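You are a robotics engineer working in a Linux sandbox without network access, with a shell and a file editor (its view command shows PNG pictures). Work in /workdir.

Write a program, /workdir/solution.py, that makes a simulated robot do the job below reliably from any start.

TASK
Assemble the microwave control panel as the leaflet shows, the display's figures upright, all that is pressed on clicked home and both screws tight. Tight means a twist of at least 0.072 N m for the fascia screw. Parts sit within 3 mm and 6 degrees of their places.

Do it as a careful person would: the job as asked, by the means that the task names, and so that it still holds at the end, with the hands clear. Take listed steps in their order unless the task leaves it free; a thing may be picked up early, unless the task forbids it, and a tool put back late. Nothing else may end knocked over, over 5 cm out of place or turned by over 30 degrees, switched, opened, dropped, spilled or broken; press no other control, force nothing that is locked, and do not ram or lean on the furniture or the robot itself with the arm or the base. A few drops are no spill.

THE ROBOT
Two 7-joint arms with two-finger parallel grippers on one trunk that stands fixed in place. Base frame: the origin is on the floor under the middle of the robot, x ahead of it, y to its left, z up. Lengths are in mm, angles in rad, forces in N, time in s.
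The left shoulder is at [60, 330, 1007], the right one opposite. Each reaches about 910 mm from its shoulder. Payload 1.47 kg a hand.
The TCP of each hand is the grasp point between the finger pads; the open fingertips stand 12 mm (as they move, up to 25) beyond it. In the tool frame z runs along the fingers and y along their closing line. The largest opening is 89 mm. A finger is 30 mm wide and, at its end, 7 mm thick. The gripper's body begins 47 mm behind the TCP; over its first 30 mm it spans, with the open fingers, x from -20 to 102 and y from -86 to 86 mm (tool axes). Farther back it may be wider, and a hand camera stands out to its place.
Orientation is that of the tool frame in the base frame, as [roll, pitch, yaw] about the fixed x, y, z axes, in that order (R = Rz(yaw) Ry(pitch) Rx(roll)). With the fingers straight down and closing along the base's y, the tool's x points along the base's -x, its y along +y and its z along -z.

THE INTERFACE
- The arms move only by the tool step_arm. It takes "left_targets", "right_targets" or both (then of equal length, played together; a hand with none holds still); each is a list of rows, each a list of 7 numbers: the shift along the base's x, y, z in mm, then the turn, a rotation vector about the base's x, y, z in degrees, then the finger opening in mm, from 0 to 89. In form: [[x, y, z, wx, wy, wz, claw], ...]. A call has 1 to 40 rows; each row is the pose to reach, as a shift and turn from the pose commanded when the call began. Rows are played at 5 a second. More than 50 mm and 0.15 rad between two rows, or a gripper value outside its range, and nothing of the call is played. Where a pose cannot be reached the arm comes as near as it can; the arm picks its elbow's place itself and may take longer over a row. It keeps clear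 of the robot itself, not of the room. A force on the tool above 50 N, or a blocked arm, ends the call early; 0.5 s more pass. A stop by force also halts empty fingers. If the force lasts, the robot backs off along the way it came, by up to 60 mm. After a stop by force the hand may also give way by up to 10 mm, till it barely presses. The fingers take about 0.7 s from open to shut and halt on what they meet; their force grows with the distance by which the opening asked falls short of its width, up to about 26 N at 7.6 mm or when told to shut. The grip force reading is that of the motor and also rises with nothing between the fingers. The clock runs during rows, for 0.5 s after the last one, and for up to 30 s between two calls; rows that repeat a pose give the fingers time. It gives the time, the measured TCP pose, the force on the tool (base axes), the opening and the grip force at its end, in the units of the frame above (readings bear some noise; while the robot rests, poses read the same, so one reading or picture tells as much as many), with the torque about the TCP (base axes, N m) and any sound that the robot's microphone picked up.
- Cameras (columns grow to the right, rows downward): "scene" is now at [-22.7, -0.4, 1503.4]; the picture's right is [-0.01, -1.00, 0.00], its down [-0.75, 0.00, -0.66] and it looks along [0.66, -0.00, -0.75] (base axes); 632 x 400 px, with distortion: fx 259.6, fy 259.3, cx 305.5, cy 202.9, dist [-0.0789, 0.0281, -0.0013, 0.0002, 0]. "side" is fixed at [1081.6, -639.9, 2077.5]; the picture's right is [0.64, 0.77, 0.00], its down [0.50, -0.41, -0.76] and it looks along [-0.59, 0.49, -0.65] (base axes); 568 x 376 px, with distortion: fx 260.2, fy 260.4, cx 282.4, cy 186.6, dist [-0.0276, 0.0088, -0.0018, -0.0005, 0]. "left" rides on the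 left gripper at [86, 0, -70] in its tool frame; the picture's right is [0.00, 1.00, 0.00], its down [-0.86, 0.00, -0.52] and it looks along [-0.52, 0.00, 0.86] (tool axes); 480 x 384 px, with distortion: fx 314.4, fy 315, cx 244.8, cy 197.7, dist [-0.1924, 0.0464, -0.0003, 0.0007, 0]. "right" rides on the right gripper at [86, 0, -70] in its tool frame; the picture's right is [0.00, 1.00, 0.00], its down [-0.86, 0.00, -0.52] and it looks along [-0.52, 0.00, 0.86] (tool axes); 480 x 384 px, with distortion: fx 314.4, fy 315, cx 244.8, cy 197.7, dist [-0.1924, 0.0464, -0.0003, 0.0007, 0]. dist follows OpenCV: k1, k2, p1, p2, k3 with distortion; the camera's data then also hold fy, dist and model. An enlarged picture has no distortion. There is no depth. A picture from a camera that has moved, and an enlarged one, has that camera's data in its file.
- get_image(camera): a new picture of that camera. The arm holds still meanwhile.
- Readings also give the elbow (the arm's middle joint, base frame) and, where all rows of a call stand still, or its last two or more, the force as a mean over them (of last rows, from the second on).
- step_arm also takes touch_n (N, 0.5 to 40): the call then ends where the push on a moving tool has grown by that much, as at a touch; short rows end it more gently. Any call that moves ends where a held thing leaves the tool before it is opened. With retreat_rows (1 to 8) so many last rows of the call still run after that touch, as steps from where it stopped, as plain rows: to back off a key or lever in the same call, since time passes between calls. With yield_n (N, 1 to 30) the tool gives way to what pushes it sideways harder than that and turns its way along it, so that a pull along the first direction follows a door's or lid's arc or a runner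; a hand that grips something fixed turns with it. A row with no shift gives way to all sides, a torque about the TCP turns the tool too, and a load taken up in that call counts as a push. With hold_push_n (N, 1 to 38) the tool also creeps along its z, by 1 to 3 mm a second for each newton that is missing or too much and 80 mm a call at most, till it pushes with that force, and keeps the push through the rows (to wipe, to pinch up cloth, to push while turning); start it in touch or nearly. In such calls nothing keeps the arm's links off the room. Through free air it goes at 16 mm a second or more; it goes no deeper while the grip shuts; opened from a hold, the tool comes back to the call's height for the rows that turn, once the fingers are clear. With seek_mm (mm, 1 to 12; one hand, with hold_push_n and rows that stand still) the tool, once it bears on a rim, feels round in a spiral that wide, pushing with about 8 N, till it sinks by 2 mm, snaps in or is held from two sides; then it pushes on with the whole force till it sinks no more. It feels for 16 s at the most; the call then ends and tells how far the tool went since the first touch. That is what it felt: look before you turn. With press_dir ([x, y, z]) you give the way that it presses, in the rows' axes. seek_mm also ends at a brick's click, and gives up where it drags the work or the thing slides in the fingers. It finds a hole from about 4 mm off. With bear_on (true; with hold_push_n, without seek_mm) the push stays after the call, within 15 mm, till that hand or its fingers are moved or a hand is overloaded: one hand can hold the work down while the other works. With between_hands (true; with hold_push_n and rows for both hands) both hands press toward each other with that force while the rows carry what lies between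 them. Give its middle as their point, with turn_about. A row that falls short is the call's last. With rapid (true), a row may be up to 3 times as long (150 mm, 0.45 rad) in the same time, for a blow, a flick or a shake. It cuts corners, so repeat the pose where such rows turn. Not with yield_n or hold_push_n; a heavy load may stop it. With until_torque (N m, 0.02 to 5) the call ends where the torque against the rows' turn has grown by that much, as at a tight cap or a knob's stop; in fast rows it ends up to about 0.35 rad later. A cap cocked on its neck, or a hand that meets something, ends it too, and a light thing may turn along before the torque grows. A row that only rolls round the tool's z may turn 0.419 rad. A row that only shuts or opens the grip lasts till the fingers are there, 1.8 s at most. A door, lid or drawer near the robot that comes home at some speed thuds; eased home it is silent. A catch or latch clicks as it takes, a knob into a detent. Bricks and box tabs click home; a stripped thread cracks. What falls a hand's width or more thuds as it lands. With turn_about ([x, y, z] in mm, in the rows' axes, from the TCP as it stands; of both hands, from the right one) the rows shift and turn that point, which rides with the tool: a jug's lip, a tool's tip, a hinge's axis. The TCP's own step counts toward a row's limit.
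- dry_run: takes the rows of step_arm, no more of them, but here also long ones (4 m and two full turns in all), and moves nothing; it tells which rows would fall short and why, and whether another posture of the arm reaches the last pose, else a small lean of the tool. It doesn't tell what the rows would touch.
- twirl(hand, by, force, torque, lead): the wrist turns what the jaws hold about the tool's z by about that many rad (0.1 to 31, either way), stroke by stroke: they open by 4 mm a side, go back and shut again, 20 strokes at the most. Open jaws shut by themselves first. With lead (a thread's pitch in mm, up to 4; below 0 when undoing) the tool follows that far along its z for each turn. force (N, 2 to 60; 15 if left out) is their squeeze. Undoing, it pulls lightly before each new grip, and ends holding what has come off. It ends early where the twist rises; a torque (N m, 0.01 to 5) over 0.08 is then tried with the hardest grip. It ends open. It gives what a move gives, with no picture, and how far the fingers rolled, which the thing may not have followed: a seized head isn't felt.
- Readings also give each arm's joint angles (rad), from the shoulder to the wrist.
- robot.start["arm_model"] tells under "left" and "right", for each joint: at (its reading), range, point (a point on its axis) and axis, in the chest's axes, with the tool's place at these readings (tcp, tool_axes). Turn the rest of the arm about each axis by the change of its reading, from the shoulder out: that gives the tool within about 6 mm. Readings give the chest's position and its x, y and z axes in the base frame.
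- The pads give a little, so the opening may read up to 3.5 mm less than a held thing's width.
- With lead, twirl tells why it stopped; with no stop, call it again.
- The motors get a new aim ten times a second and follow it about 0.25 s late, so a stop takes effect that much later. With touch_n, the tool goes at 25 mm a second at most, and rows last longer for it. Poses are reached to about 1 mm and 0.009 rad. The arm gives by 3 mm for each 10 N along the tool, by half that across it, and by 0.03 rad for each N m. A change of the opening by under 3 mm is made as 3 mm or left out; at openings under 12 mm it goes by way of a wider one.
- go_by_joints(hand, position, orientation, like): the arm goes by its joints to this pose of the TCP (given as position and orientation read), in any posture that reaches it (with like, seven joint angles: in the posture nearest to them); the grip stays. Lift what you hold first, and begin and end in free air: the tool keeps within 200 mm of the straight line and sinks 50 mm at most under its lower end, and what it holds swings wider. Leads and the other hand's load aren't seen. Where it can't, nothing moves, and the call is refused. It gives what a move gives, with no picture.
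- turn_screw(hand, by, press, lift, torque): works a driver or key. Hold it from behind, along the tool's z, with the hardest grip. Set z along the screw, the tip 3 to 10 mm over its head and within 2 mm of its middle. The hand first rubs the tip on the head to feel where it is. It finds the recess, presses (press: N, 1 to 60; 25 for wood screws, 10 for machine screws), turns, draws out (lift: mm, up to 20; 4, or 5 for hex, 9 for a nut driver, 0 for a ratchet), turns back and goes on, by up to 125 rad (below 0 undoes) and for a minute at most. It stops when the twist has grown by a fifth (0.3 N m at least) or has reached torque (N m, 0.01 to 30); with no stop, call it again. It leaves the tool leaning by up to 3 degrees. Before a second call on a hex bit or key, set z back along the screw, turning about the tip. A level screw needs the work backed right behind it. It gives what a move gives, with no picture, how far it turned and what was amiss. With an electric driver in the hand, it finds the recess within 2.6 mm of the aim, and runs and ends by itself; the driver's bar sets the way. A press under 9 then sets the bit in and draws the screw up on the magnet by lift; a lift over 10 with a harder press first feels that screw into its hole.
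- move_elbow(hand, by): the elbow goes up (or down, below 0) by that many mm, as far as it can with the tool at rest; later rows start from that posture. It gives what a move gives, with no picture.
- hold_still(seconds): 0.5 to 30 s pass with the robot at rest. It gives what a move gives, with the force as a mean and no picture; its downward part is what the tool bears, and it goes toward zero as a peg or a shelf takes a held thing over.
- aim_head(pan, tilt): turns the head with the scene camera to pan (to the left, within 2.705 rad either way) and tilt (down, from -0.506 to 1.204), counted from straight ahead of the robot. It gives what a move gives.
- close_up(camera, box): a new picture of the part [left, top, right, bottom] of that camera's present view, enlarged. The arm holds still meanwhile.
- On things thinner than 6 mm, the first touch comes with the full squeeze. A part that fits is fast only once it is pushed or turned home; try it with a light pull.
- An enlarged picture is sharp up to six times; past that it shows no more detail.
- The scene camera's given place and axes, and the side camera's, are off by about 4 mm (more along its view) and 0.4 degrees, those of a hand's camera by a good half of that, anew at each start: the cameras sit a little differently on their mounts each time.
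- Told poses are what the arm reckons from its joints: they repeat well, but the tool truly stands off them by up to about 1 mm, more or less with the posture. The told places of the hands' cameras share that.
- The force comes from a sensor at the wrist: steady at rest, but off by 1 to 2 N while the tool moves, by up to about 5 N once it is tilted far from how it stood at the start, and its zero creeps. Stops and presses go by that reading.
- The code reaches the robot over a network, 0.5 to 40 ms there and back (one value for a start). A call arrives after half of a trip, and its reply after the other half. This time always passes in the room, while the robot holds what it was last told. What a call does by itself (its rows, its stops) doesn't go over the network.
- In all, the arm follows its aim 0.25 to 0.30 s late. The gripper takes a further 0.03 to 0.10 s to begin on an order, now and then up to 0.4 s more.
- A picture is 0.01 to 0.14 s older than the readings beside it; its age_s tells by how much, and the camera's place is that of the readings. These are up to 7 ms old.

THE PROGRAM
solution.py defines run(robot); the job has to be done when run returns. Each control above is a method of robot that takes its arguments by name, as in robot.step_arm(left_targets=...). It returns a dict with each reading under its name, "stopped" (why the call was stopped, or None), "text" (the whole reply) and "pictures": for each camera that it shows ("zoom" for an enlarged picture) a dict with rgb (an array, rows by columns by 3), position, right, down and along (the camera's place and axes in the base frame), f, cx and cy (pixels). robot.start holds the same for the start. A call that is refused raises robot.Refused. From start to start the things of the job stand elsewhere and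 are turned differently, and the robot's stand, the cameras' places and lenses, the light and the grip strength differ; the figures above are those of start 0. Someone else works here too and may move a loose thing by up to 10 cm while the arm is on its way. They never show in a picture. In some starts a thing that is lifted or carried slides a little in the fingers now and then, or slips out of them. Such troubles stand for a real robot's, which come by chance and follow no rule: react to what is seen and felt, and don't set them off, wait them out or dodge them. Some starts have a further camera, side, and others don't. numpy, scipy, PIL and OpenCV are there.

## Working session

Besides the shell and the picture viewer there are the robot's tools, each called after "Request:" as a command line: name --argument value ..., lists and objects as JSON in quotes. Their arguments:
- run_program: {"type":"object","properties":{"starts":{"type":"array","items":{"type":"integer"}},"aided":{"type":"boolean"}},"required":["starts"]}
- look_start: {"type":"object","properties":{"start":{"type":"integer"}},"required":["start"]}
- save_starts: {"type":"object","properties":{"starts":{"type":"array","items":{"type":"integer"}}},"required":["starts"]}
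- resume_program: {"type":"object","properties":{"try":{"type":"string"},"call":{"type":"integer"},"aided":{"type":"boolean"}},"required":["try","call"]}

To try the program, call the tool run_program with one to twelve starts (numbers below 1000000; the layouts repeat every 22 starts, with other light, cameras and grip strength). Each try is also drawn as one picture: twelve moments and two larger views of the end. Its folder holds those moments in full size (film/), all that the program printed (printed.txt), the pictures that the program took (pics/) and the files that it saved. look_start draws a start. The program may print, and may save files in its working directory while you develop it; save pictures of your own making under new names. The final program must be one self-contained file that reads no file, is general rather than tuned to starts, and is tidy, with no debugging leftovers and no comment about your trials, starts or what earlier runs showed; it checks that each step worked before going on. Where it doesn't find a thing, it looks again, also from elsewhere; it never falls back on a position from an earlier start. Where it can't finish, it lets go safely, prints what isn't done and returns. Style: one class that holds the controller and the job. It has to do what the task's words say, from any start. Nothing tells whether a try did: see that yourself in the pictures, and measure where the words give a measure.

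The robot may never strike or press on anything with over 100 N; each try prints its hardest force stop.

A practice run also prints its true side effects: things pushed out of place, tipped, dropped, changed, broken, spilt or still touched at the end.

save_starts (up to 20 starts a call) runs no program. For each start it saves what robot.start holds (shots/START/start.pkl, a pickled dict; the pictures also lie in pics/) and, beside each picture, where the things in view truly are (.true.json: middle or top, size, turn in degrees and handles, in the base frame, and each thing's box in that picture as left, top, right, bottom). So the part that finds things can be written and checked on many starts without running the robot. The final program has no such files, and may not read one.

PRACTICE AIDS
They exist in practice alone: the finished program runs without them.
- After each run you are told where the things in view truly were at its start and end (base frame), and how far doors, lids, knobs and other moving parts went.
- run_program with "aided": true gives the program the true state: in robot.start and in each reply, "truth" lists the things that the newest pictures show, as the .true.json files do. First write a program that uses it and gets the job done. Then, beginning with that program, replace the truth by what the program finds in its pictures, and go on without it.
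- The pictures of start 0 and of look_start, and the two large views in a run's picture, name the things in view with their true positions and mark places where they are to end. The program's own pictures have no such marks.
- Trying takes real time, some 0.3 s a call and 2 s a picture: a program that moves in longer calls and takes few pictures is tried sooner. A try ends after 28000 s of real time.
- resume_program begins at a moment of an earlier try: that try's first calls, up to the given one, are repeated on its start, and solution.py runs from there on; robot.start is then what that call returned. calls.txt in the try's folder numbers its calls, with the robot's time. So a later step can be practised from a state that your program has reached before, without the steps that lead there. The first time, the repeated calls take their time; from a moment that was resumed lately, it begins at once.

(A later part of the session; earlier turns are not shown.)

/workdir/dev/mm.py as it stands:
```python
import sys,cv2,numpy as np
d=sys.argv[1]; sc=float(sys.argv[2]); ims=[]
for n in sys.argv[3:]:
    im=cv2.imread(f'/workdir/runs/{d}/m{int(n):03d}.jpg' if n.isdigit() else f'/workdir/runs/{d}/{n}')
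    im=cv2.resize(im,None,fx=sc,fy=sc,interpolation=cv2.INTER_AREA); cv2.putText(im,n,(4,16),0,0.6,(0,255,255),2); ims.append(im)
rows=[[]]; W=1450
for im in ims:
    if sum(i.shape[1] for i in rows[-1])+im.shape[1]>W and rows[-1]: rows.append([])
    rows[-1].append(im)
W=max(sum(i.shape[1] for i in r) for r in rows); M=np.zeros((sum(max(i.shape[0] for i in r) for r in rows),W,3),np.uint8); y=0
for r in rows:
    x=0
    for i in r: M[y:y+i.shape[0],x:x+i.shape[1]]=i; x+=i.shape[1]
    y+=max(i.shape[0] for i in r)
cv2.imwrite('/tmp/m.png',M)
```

View /workdir/start0/pics/000_scene.png

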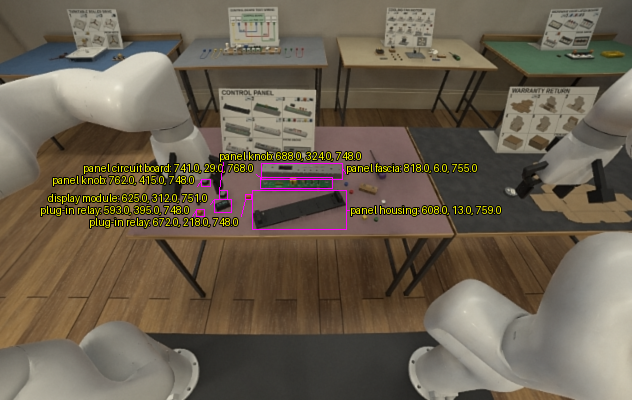

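```bash
cd /workdir && for f in e11 e12 e13 e14 e15; do echo "#### $f"; cat dev/$f.py; done; cat runs/032_start2/printed.txt | head -30; cat runs/029_start2/log.txt
```

```text
#### e11
def run(robot):
    b = B(robot); HS = ('left', 'right')
    F = {'left': ([825.14, -54.83, 741.35], -93.21), 'right': ([826.05, -52.48, 742.35], -93.07)}
    H = {'left': ([600.83, 32.08, 753.8], -97.11), 'right': ([601.28, 33.06, 754.1], -96.96)}
    roll = {'left': 22, 'right': 14}; lean = 20
    T = lambda h, W, gap, dz=0: etool(h, W[h][0], W[h][1], gap, roll[h], lean, 13 + dz)
    b.by('left', [0, 100, 80])
    for h in HS[::-1]:
        p, R = T(h, F, 8, 50); print(reach(h, p, R))
        joints(b, h, p, R); b.grip(h, 0); print(fine(b, h, p, R), b.s[h + '_joint angles'])
        b.move(h, *T(h, F, 8), v=10, touch_n=4); brief(b, h, 'down')
    for h in HS: b.shot(h + '0', h)
    for g in (2, 0, -1, -2):
        both(b, {h: T(h, F, g) for h in HS}, v=2)
        for h in HS: brief(b, h, g)
    both(b, {h: T(h, F, -2, 65) for h in HS}, v=10)
    for h in HS: brief(b, h, 'up'); b.shot(h + '1', h)
    both(b, {h: T(h, H, -2, 52) for h in HS}, v=15)
    for h in HS: brief(b, h, 'over'); b.shot(h + '2', h); print(b.s[h + '_joint angles'])
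    both(b, {h: T(h, H, -2, 31) for h in HS}, v=5)
    for h in HS: brief(b, h, 'hover'); b.shot(h + '3', h)
    both(b, {h: T(h, H, -2, -3) for h in HS}, v=2, touch_n=5)
    for h in HS: brief(b, h, 'touch'); print(T(h, H, -2)[0]); b.shot(h + '4', h)
#### e12
def run(robot):
    b = B(robot); h = 'right'; b.claw = {'left': 0, 'right': 0}
    print(robot.start['text'][:900])
    b.by('left', [0, 15, 5]); b.by('right', [0, -15, 5]); b.by('left', [0, 20, 80]); b.by('right', [0, -20, 80])
    joints(b, 'left', campose([590, -125, 790], 330, pose(100, 28, -70)), pose(100, 28, -70))
    K = [709.98, -210.74, 741.3]; H = [601.28, 33.06, 743.65]
    p, R = tool(K, -75.27, [18, 0, 21.8], 9, 0, 90)
    joints(b, h, p + [0, 0, 60], R); b.grip(h, 20); b.move(h, p + [0, 0, 15], R); print(fine(b, h, p + [0, 0, 15], R))
    b.zoom_at('s0', h, p - [0, 0, 25], 4)
    b.by(h, [0, 0, -15], v=5, touch_n=4); brief(b, h, 'down'); print(p)
    b.zoom_at('s1', h, p - [0, 0, 25], 6)
    b.grip(h, 0); brief(b, h, 'grip')
    b.zoom_at('s2', h, p - [0, 0, 25], 6)
    b.by(h, [0, 0, 5], v=2); brief(b, h, 'up')
    b.by(h, [0, 0, 55], v=15); brief(b, h, 'up')
    b.zoom_at('s3', h, b.pos(h) - [0, 0, 28], 6)
    q, S = tool(H, -96.96, [158, 0, 39 + 14], 9, 0, 90)
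    glide(b, h, q + [0, 0, 30], S); b.move(h, q + [0, 0, 4], S, v=10); print(fine(b, h, q + [0, 0, 4], S))
    b.zoom_at('s4', h, b.pos(h) - [0, 0, 32], 6); b.zoom_at('s4l', 'left', b.pos(h) - [0, 0, 32], 6)
    b.by(h, [0, 0, -14], v=1, touch_n=3); brief(b, h, 'touch'); print(q)
    b.zoom_at('s5', h, b.pos(h) - [0, 0, 32], 6); b.zoom_at('s5l', 'left', b.pos(h) - [0, 0, 32], 6)
#### e13
def run(robot):
    b = B(robot); h = 'right'; b.claw = {'left': 0, 'right': 0}
    V = pose(180, 0); V = Rz(-90) @ Ry(-75) @ Rz(180) @ DOWN
    joints(b, 'left', [600, 230, 880], V)
    H = [601.28, 33.06, 743.65]
    q, S = tool(H, -96.96, [158, 0, 39 + 14], 9, 0, 90)
    glide(b, h, q + [0, 0, 30], S); b.move(h, q + [0, 0, 4], S, v=10); print(fine(b, h, q + [0, 0, 4], S))
    b.zoom_at('s4', h, b.pos(h) - [0, 0, 32], 6); b.zoom_at('s4l', 'left', b.pos(h) - [0, 0, 32], 6)
    b.by(h, [0, 0, -14], v=1, touch_n=3); brief(b, h, 'touch'); print(q); print(b.extra())
    b.zoom_at('s5', h, b.pos(h) - [0, 0, 32], 6); b.zoom_at('s5l', 'left', b.pos(h) - [0, 0, 32], 6)
    for i in range(2):
        b.take(robot.twirl(hand=h, by=6.28, force=15, lead=0.8, torque=0.06)); print(b.extra()); brief(b, h, b.s['t'])
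        b.zoom_at(f't{i}', h, b.pos(h) - [0, 0, 32], 6); b.zoom_at(f't{i}l', 'left', b.pos(h) - [0, 0, 32], 6)
#### e14
def run(robot):
    b = B(robot); h = 'right'; rng = np.random.default_rng(1)
    f = lambda v: ' '.join(f'{x:.1f}' for x in v)
    for k in range(4):
        p = np.round([600, -150, 860] + rng.uniform(-50, 50, 3), 1); R = pose(rng.uniform(150, 270))
        joints(b, h, p, R); print('goal', p, 'told', b.pos(h))
        for ax in (0, 1):
            out = []; d = np.zeros(6); d[ax] = 0.1
            for s in [1] * 22: b.step(h, [[*(s * d), 89]]); out.append(b.pos(h)[ax] % 10)
            print('  +', f(out)); out = []
            for s in [-1] * 22: b.step(h, [[*(s * d), 89]]); out.append(b.pos(h)[ax] % 10)
            print('  -', f(out))
        out = []
        for i in range(3):
            b.by(h, [0, 0, -6], v=1, touch_n=3); out.append(b.pos(h) - p); b.by(h, [0, 0, 6]); out.append(b.pos(h) - p)
        print('  dn', ' | '.join(f(o) for o in out))
#### e15
def run(robot):
    b = B(robot); h = 'right'; b.claw = {'left': 0, 'right': 0}
    b.by(h, [-1.6, -0.2, 0]); brief(b, h, 'hover')
    b.by(h, [0, 0, -14], v=1, touch_n=3); brief(b, h, 'touch')
    b.zoom_at('s5', h, b.pos(h) - [0, 0, 32], 6); b.zoom_at('s5l', 'left', b.pos(h) - [0, 0, 32], 6)
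    for i in range(3):
        b.take(robot.twirl(hand=h, by=6.28, force=15, lead=0.8, torque=0.06)); print(b.extra()); brief(b, h, b.s['t'])
        b.zoom_at(f't{i}', h, b.pos(h) - [0, 0, 32], 6); b.zoom_at(f't{i}l', 'left', b.pos(h) - [0, 0, 32], 6)
3 [-0.3 0.2 -6.9 -0.1 0.5 0.1] [-0.6  0.7 -0.3] [-0.06, -0.05, 0.08]
3 [-0.6 0.4 -7.2 -0.2 0.5 0.2] [0.4 0.6 2.5] [-0.08, -0.01, 0.07]
5 [-0.2 0.4 -7.2 -0.3 0.6 0.1] [-0.4  0.8  4.6] [0.28, -0.15, 0.12]
5 [-0.2 0.6 -7.3 -0.7 0.7 0.1] [-0.4  0.5  4.3] [0.34, -0.16, 0.19]
8 [-0.2 0.6 -7.3 -0.8 0.6 0.1] [-0.4  1.   7. ] [0.36, -0.18, 0.23]
2 [0.0 1.2 -6.3 -1.4 0.8 -0.1] [ 0.2 -0.2  1.8] [0.24, -0.08, 0.19]
{'name': 'panel circuit board', 'centre': [600.0, 32.0, 774.0], 'size': [292.0, 44.0, 36.0], 'yaw': -97.0, 'tilt': 0, 'foot_top_z': [756.0, 791.0]}
   7    8.8     m001 <genexpr> q=0.81 [600.6 34.3 738.2]@-97.0 d [-1.4 -1.7 -1.8 0.0 0.0 1.2]
   7    8.8     m002 <genexpr> q=0.74 [600.7 34.3 738.2]@83.0 d [-1.3 -1.7 -1.8 0.0 0.0 1.2]
   7    8.8   find housing [600.6 34.3 740.0]@-97.0
  20   28.3   calibrate right [-0.3  -0.78 -0.52 -0.02  0.12  0.08 -0.25] [600.6 33.5 739.9]@-96.9
  33   47.0   calibrate left [ 0.97  0.06 -2.98 -0.04  0.16  0.18 -0.23] [600.2 31.7 741.4]@-97.2
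  33   47.0 CHECKPOINT survey () real 33
  38   50.4     m003 <genexpr> q=0.73 [717.6 20.8 751.6]@-86.7 d [-4.4 -5.2 1.6 0.0 0.0 0.8]
  38   50.4     m004 <genexpr> q=0.23 [718.2 12.6 751.3]@93.3 d [-3.8 -13.4 1.3 0.0 0.0 0.9]
  38   50.4   find board [717.6 20.8 750.0]@-86.7
  38   50.4   plan left cost 2.3 gap 1.8 tilt 4 grip [-11.2 6.6 32.8]@90.0 twist 27/21
  43   59.4     m005 locate q=0.64 [717.7 21.2 752.3]@-86.8 d [0.1 0.4 2.3 0.0 0.0 -0.1]
  45   63.3   grip 26.0 28.4
  46   63.3     m006 measure_held q=0.64 [717.5 21.2 752.3]@-86.7 d [-0.1 0.0 0.1 -0.3 0.2 0.2]
  52   70.3     m007 locate q=0.69 [600.5 31.4 741.8]@-97.2 d [0.3 -0.3 0.4 0.0 0.0 -0.0]
  53   70.3     m008 measure_held q=0.64 [600.6 31.5 805.6]@-97.2 d [0.1 -0.0 -0.1 -0.1 0.0 -0.0]
  55   75.1   lower 7.5 err [-0.1 0.8 7.5 -0.0 -0.2 0.0] F [-0.5 0.1 -1.1]
  61   82.4     m009 locate q=0.70 [600.6 31.3 741.9]@-97.2 d [0.2 -0.0 0.1 0.0 0.0 0.0]
  62   82.4     m010 measure_held q=0.64 [600.6 31.7 806.9]@-97.3 d [0.0 0.0 0.0 0.0 -0.0 -0.0]
  64   87.1   lower 7.6 err [0.5 0.5 7.6 0.2 -0.1 -0.2] F [-0.2 0.2 -0.2]
  70   94.2     m011 locate q=0.64 [600.7 31.0 742.1]@-97.3 d [0.0 -0.4 0.1 0.0 0.0 -0.1]
  71   94.2     m012 measure_held q=0.63 [600.3 31.6 805.4]@-97.4 d [0.0 0.0 0.0 -0.0 -0.1 -0.0]
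  73   98.6   lower 8.2 err [0.2 0.6 8.2 -0.1 -0.1 0.0] F [-0.3 0.8 0.6]
  79  105.0     m013 locate q=0.67 [600.2 31.0 741.8]@-97.2 d [-0.5 0.0 -0.2 0.0 0.0 0.1]
  80  105.0     m014 measure_held q=0.62 [600.7 30.4 805.2]@-97.3 d [-0.0 -0.0 -0.0 -0.0 -0.1 -0.0]
  82  109.6   lower 9.1 err [0.4 -0.3 9.1 -0.3 -0.3 -0.3] F [-0.3 -0.2 0.6]
  88  116.2     m015 locate q=0.69 [600.4 31.2 742.0]@-97.3 d [0.2 0.1 0.2 0.0 0.0 -0.0]
  89  116.2     m016 measure_held q=0.61 [600.1 31.5 805.3]@-97.5 d [0.0 -0.0 0.0 -0.0 -0.1 -0.1]
  91  120.6   lower 9.0 err [0.2 -0.5 9.0 -0.3 -0.1 -0.2] F [-0.7 0.0 0.6]
  92  121.6   FAIL lay RuntimeError('the board does not go into its seat')
```

```bash
cd /workdir && for d in runs/01[0-9]_start2 runs/02[0-4]_start2; do echo "$d $(grep -c . $d/printed.txt) $(tail -n 3 $d/solution.py | head -1 | cut -c1-100)"; done; cat runs/013_start2/printed.txt | cut -c1-220 | head -50
```

```text
runs/010_start2 79         carry(name, P, yaw, tip, op, 0 if name != 'buzzer' else 8, B0 + Rz(hy) @ [*at, 1.6], hy, 10)
runs/011_start2 14     b.by(h, [0, 200, 60])
runs/012_start2 12         b.step(h, [[0, 0, 0, 0, 0, 0, 0]] * 6, hold_push_n=f, yield_n=1); brief(b, h, f)
runs/013_start2 13     b.grip(h, 26); brief(b, h, 'open')
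runs/014_start2 10     for h in HS: brief(b, h, 'shut'); b.shot(h + '1', h)
runs/015_start2 26     for h in HS: brief(b, h, 'hover'); b.shot(h + '3', h)
runs/016_start2 27     b.zoom_at('s4', h, b.pos(h) - [0, 0, 32], 6); b.zoom_at('s4l', 'left', b.pos(h) - [0, 0, 32], 6)
runs/017_start2 8     for i in range(2):
runs/018_start2 24         for i in range(3):
runs/019_start2 8     for i in range(3):
runs/020_start2 5         b.take(robot.twirl(hand=h, by=6.28, force=15, lead=0.8, torque=0.1)); brief(b, h, b.s['t'])
runs/021_start2 16         b.step(h, [[0, 0, 0, 0, 0, -2.5, 0], [0, 0, 0, 0, 0, -5, 0]]); t0 = b.s[h + '_torque'][2]; p
runs/022_start2 16         b.step(h, [[0, 0, 0, 0, 0, -2.5, 0], [0, 0, 0, 0, 0, -5, 0]]); t0 = b.s[h + '_torque'][2]; p
runs/023_start2 18     for step in (3, 15):
runs/024_start2 27     for tq in (0.03, 0.04, 0.05, 0.06, 0.07, 0.08): go([-3] * 10, tq)
touch [609.8   0.1 790.8] F [0.1, 0.2, 0.7] T [-0.07, 0.01, 0.0] op 20.0 27.4 ["stopped in row 10 (left hand): the force on the tool changed by as much as was asked; the commanded pose now lies on the row's line, as far 
   HEARD snap 89.1
28 [609.9  -0.  789.3] F [0.2, -0.4, 28.3] T [0.01, 0.1, 0.0] op 20.0 27.9 ['heard: snap']
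still [609.9  -0.  789.3] F [0.3, -0.7, 28.5] T [0.04, 0.09, 0.0] op 20.0 27.7 
zero [609.9  -0.  789.3] F [0.4, -0.5, 28.4] T [0.02, 0.11, 0.0] op 20.0 27.3 
zero [609.9  -0.  789.3] F [0.1, -0.5, 28.4] T [0.01, 0.06, 0.0] op 20.0 28.2 
2 [608.4   0.7 789.6] F [-0.1, -0.2, 2.8] T [0.01, 0.06, 0.0] op 20.0 27.5 
zero [608.4   0.7 789.5] F [0.4, 0.1, 2.8] T [-0.03, 0.12, -0.01] op 20.0 28.0 
open [608.3   0.6 788.6] F [-0.4, 0.1, 0.5] T [-0.01, -0.06, 0.0] op 26.0 0.2 
up [608.6   0.4 791. ] F [-0.4, -0.2, 0.3] T [0.03, -0.07, 0.0] op 26.0 0.0 
up [608.4   0.6 793.1] F [-0.3, 0.1, 0.2] T [0.0, -0.05, 0.0] op 26.0 0.1 
up [608.2   0.6 795.1] F [0.1, -0.2, 0.4] T [0.03, 0.01, -0.01] op 26.0 0.0 
up [607.6   1.2 848.8] F [0.1, -0.1, -0.2] T [0.03, 0.0, 0.0] op 26.0 0.1 
```

```bash
cd /workdir && cat runs/015_start2/printed.txt | cut -c1-200; echo; cat runs/016_start2/printed.txt | cut -c1-220;  echo; cat runs/020_start2/printed.txt | cut -c1-420; cat runs/021_start2/printed.txt | cut -c1-160; cat runs/024_start2/printed.txt | cut -c1-160
```

```text
617.1257204989279
[ 0.41  0.01 -0.11  0.2   0.08 -0.16] [-0.04, 1.012, 0.138, 1.025, 0.279, 0.862, -0.131]
down [ 811.  -244.6  775.7] F [0.5, 0.0, 0.8] T [-0.05, 0.1, 0.0] op 0.0 22.5 
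623.7251986645579
[ 0.43 -0.35  0.51  0.03  0.11  0.01] [0.099, 1.084, 0.166, 0.965, 0.258, 0.707, -0.141]
down [827.9 138.1 773.3] F [-0.8, 0.0, 0.8] T [0.05, -0.07, 0.04] op 0.0 23.1 
2 [828.2 133.1 774. ] F [0.3, 3.2, 1.4] T [-0.01, -0.11, 0.04] op 0.0 22.7 
2 [ 811.6 -240.4  774.6] F [0.6, -2.7, 1.2] T [-0.05, 0.04, -0.03] op 0.0 22.9 
0 [828.2 133.1 774. ] F [-2.4, 6.6, 2.1] T [-0.01, -0.12, 0.01] op 0.0 23.1 
0 [ 811.6 -240.2  774.8] F [-0.2, -6.0, 1.0] T [-0.11, 0.05, -0.03] op 0.0 22.2 
-1 [828.9 133.2 773.8] F [-2.4, 9.8, 2.9] T [0.07, -0.07, 0.03] op 0.0 22.8 
-1 [ 811.3 -240.2  774.8] F [-0.3, -9.9, 0.1] T [-0.17, 0.06, -0.05] op 0.0 22.9 
-2 [829.1 133.1 773.8] F [-2.6, 15.3, 4.3] T [0.05, -0.13, 0.04] op 0.0 22.3 
-2 [ 811.6 -240.1  774.8] F [-1.0, -15.2, 0.4] T [-0.2, 0.09, -0.04] op 0.0 22.8 
up [827.8 133.7 832.8] F [0.1, 19.0, -1.0] T [0.22, -0.09, 0.1] op 0.0 22.4 
up [ 811.6 -239.4  839.7] F [-0.5, -18.9, 0.0] T [-0.24, 0.08, -0.06] op 0.0 22.3 ['taken']
over [618.6 220.6 841.2] F [2.3, 28.0, -0.3] T [0.34, -0.11, 0.12] op 0.0 22.2 
[-0.295, 0.36, 0.457, 2.149, 0.59, 0.346, -0.586]
over [ 574.7 -151.   836.3] F [-3.1, -28.4, -0.4] T [-0.36, 0.06, -0.09] op 0.0 22.4 ['taken']
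[0.033, 0.281, 0.284, 2.238, 0.51, 0.311, -0.079]
hover [616.4 219.9 816.6] F [2.8, 33.4, -0.4] T [0.36, -0.16, 0.14] op 0.0 22.1 
hover [ 575.1 -151.5  817.7] F [-3.4, -33.1, 0.2] T [-0.45, 0.14, -0.1] op 0.0 22.6 ['taken']
touch [616.9 218.9 785.8] F [-1.2, 1.3, 1.0] T [0.02, -0.12, 0.05] op 0.0 22.6 ["stopped in row 18 (right hand): the force on the tool changed by as much as was asked; the commanded pose now lies on t
[615.9  214.47 785.66]
touch [ 574.  -152.9  786.5] F [-0.5, -1.8, 1.4] T [-0.05, 0.06, -0.01] op 0.0 22.9 ['taken']
[ 574.24 -147.85  786.84]

taken
[ 0.36  0.05  0.05  0.02 -0.09  0.05]
down [ 713.8 -228.5  787.4] F [0.1, 0.1, 0.5] T [-0.01, 0.02, 0.0] op 20.0 0.0 
[ 714.56 -228.15  787.75]
grip [ 713.8 -228.5  787.6] F [0.1, 0.1, 0.9] T [-0.02, 0.04, 0.0] op 8.7 28.4 
up [ 714.  -228.6  792.3] F [-0.1, 0.2, 0.3] T [-0.02, -0.01, 0.0] op 8.7 27.5 
up [ 714.  -228.7  847.6] F [0.0, 0.1, 0.2] T [-0.02, 0.0, -0.01] op 8.7 27.7 
Traceback (most recent call last):
  File "solution.py", line 182, in run
    glide(b, h, q + [0, 0, 30], S); b.move(h, q + [0, 0, 4], S, v=10); print(fine(b, h, q + [0, 0, 4], S))
                                                                             ~~~~^^^^^^^^^^^^^^^^^^^^^^^^
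  File "solution.py", line 149, in fine
    b.step(h, [[*d, *w, b.claw[h]]])
    ~~~~~~^^^^^^^^^^^^^^^^^^^^^^^^^^
  File "solution.py", line 23, in step
    return s.take(s.r.step_arm(**{h + '_targets': [[float(v) for v in r] for r in rows]}, **k))
                  ~~~~~~~~~~~~^^^^^^^^^^^^^^^^^^^^^^^^^^^^^^^^^^^^^^^^^^^^^^^^^^^^^^^^^^^^^^^^
Refused: row 1 steps farther than a row can; nothing moved

298.6 [ 581.1 -124.3  809.5] F [0.0, 0.0, 0.4] T [0.01, 0.0, 0.0] op 14.7 0.0 ['fingers rolled: 6.283', 'strokes: 3']
324.9 [ 581.2 -124.2  809.2] F [0.0, -0.2, 0.6] T [0.04, 0.0, -0.01] op 14.7 0.1 ['fingers rolled: 6.283', 'strokes: 3']
350.9 [ 581.4 -124.5  808.6] F [-0.2, 0.0, 0.4] T [0.01, -0.02, 0.0] op 14.7 0.1 ['fingers rolled: 6.283', 'strokes: 3']
390.6 [ 581.3 -124.4  808.5] F [0.0, 0.0, 0.4] T [0.0, 0.01, 0.0] op 15.6 0.0 ['fingers rolled: 2.513', 'strokes: 5', 'stopped: the twist at the wrist rose to the torque asked for']
dict_keys(['stopped', 'text', 't', 'left_position', 'left_orientation', 'left_ft_force', 'left_torque', 'left_opening', 'left_grip_force', 'left_joint angles', 'left_elbow', 'right_position', 'right_orientation', 'right_ft_force', 'right_torque', 'right_opening', 'right_grip_force', 'right_joint angles', 'right_elbow', 'chest position', 'chest axes', 'head pan, tilt', '5.52 times; it has an f, cx and cy of its own', 
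[0.33, 0.492, 0.047, 1.859, -0.012, 0.784, -1.009] []
open (np.float64(-0.01), np.float64(0.0))
shut (np.float64(-0.004), np.float64(0.005)) 0.0 [ 581.7 -124.2  811.1] [-0.1, 0.2, 4.4]
5 0.01 (np.float64(0.0), np.float64(0.006)) [-0.3, -0.1, 4.3]
10 0.01 (np.float64(-0.005), np.float64(0.005)) [-0.7, -0.3, 4.7]
15 0.0 (np.float64(0.0), np.float64(0.006)) [0.8, -0.4, 4.0]
20 0.01 (np.float64(-0.005), np.float64(0.005)) [0.8, -0.2, 4.3]
25 0.0 (np.float64(-0.007), np.float64(0.005)) [0.5, 0.1, 4.2]
30 0.01 (np.float64(-0.002), np.float64(0.004)) [0.7, -0.2, 4.2]
35 0.0 (np.float64(-0.007), np.float64(0.005)) [0.2, 0.0, 3.9]
40 -0.01 (np.float64(-0.008), np.float64(0.004)) [-1.5, -0.6, 5.1]
45 -0.01 (np.float64(0.0), np.float64(0.0)) [0.6, -0.1, 4.1]
50 -0.01 (np.float64(-0.002), np.float64(0.004)) [-0.2, -1.1, 4.7]
55 0.01 (np.float64(0.002), np.float64(0.004)) [0.2, -0.1, 4.5]
60 0.0 (np.float64(-0.003), np.float64(0.005)) [-0.1, 0.1, 4.3]
open (np.float64(0.0), np.float64(0.0))
shut 8 0.07 (49, False, 0.04) [-118.0] []
shut 8 0.08 (49, False, 0.04) [-118.0] []
shut 8 0.09 (49, False, 0.02) [-119.0] []
shut 8 0.1 (49, False, 0.05) [-120.0] []
shut 8 0.11 (49, False, 0.05) [-120.0] []
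shut 8 0.12 (49, False, 0.01) [-121.0] []
shut 24 0.09 (39, True, -0.02) [-119.0] []
shut 24 0.11 (94, False, 0.04) [-120.0] []
shut 24 0.13 (94, False, 0.04) [-121.0] []
shut 24 0.15 (94, False, 0.03) [-122.0] []
shut -3 0.03 (-1, True, 0.04) [-122.0] []
shut -3 0.04 (-1, True, 0.03) [-122.0] []
shut -3 0.05 (-6, True, 0.0) [-121.0] []
shut -3 0.06 (-6, True, 0.03) [-121.0] []
shut -3 0.07 (-7, True, 0.03) [-121.0] []
shut -3 0.08 (-10, True, 0.01) [-120.0] []
shut -8 0 (-25, False, -0.06) [-109.0] []
shut -8 0 (-25, False, 0.0) [-84.0] []
shut -8 0 (-25, False, -0.01) [-58.0] []
shut 3 0.02 (14, True, 0.0) [-72.0] []
shut 3 0.02 (19, True, -0.01) [-92.0] []
shut 3 0.03 (2, True, 0.0) [-93.0] []
shut 3 0.04 (6, True, -0.01) [-99.0] []
shut 3 0.05 (2, True, 0.0) [-101.0] []
shut 3 0.06 (6, True, -0.03) [-106.0] []
shut 3 0.07 (10, True, -0.02) [-109.0] []
shut 3 0.08 (11, True, -0.02) [-109.0] []
```

```bash
cd /workdir && ls runs/016_start2 runs/015_start2; python3 dev/mm.py 016_start2 0.75 left0.png right0.png left3.png right3.png left4.png right4.png
```

```text
runs/015_start2:
calls.txt
film
film.png
left0.pkl
left0.png
left1.pkl
left1.png
left2.pkl
left2.png
left3.pkl
left3.png
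left4.pkl
left4.png
pics
printed.txt
right0.pkl
right0.png
right1.pkl
right1.png
right2.pkl
right2.png
right3.pkl
right3.png
right4.pkl
right4.png
solution.py

runs/016_start2:
calls.txt
film
film.png
pics
printed.txt
s0.pkl
s0.png
s1.pkl
s1.png
s2.pkl
s2.png
s3.pkl
s3.png
solution.py[ WARN:0@0.006] global loadsave.cpp:275 findDecoder imread_('/workdir/runs/016_start2/left0.png'): can't open/read file: check file path/integrity
Traceback (most recent call last):
  File "/workdir/dev/mm.py", line 5, in <module>
    im=cv2.resize(im,None,fx=sc,fy=sc,interpolation=cv2.INTER_AREA); cv2.putText(im,n,(4,16),0,0.6,(0,255,255),2); ims.append(im)
cv2.error: OpenCV(4.12.0) /io/opencv/modules/imgproc/src/resize.cpp:4208: error: (-215:Assertion failed) !ssize.empty() in function 'resize'
```

```bash
cd /workdir && python3 dev/mm.py 015_start2 0.95 left0.png left3.png left4.png right0.png right3.png right4.png
```

```text
(no output)
```

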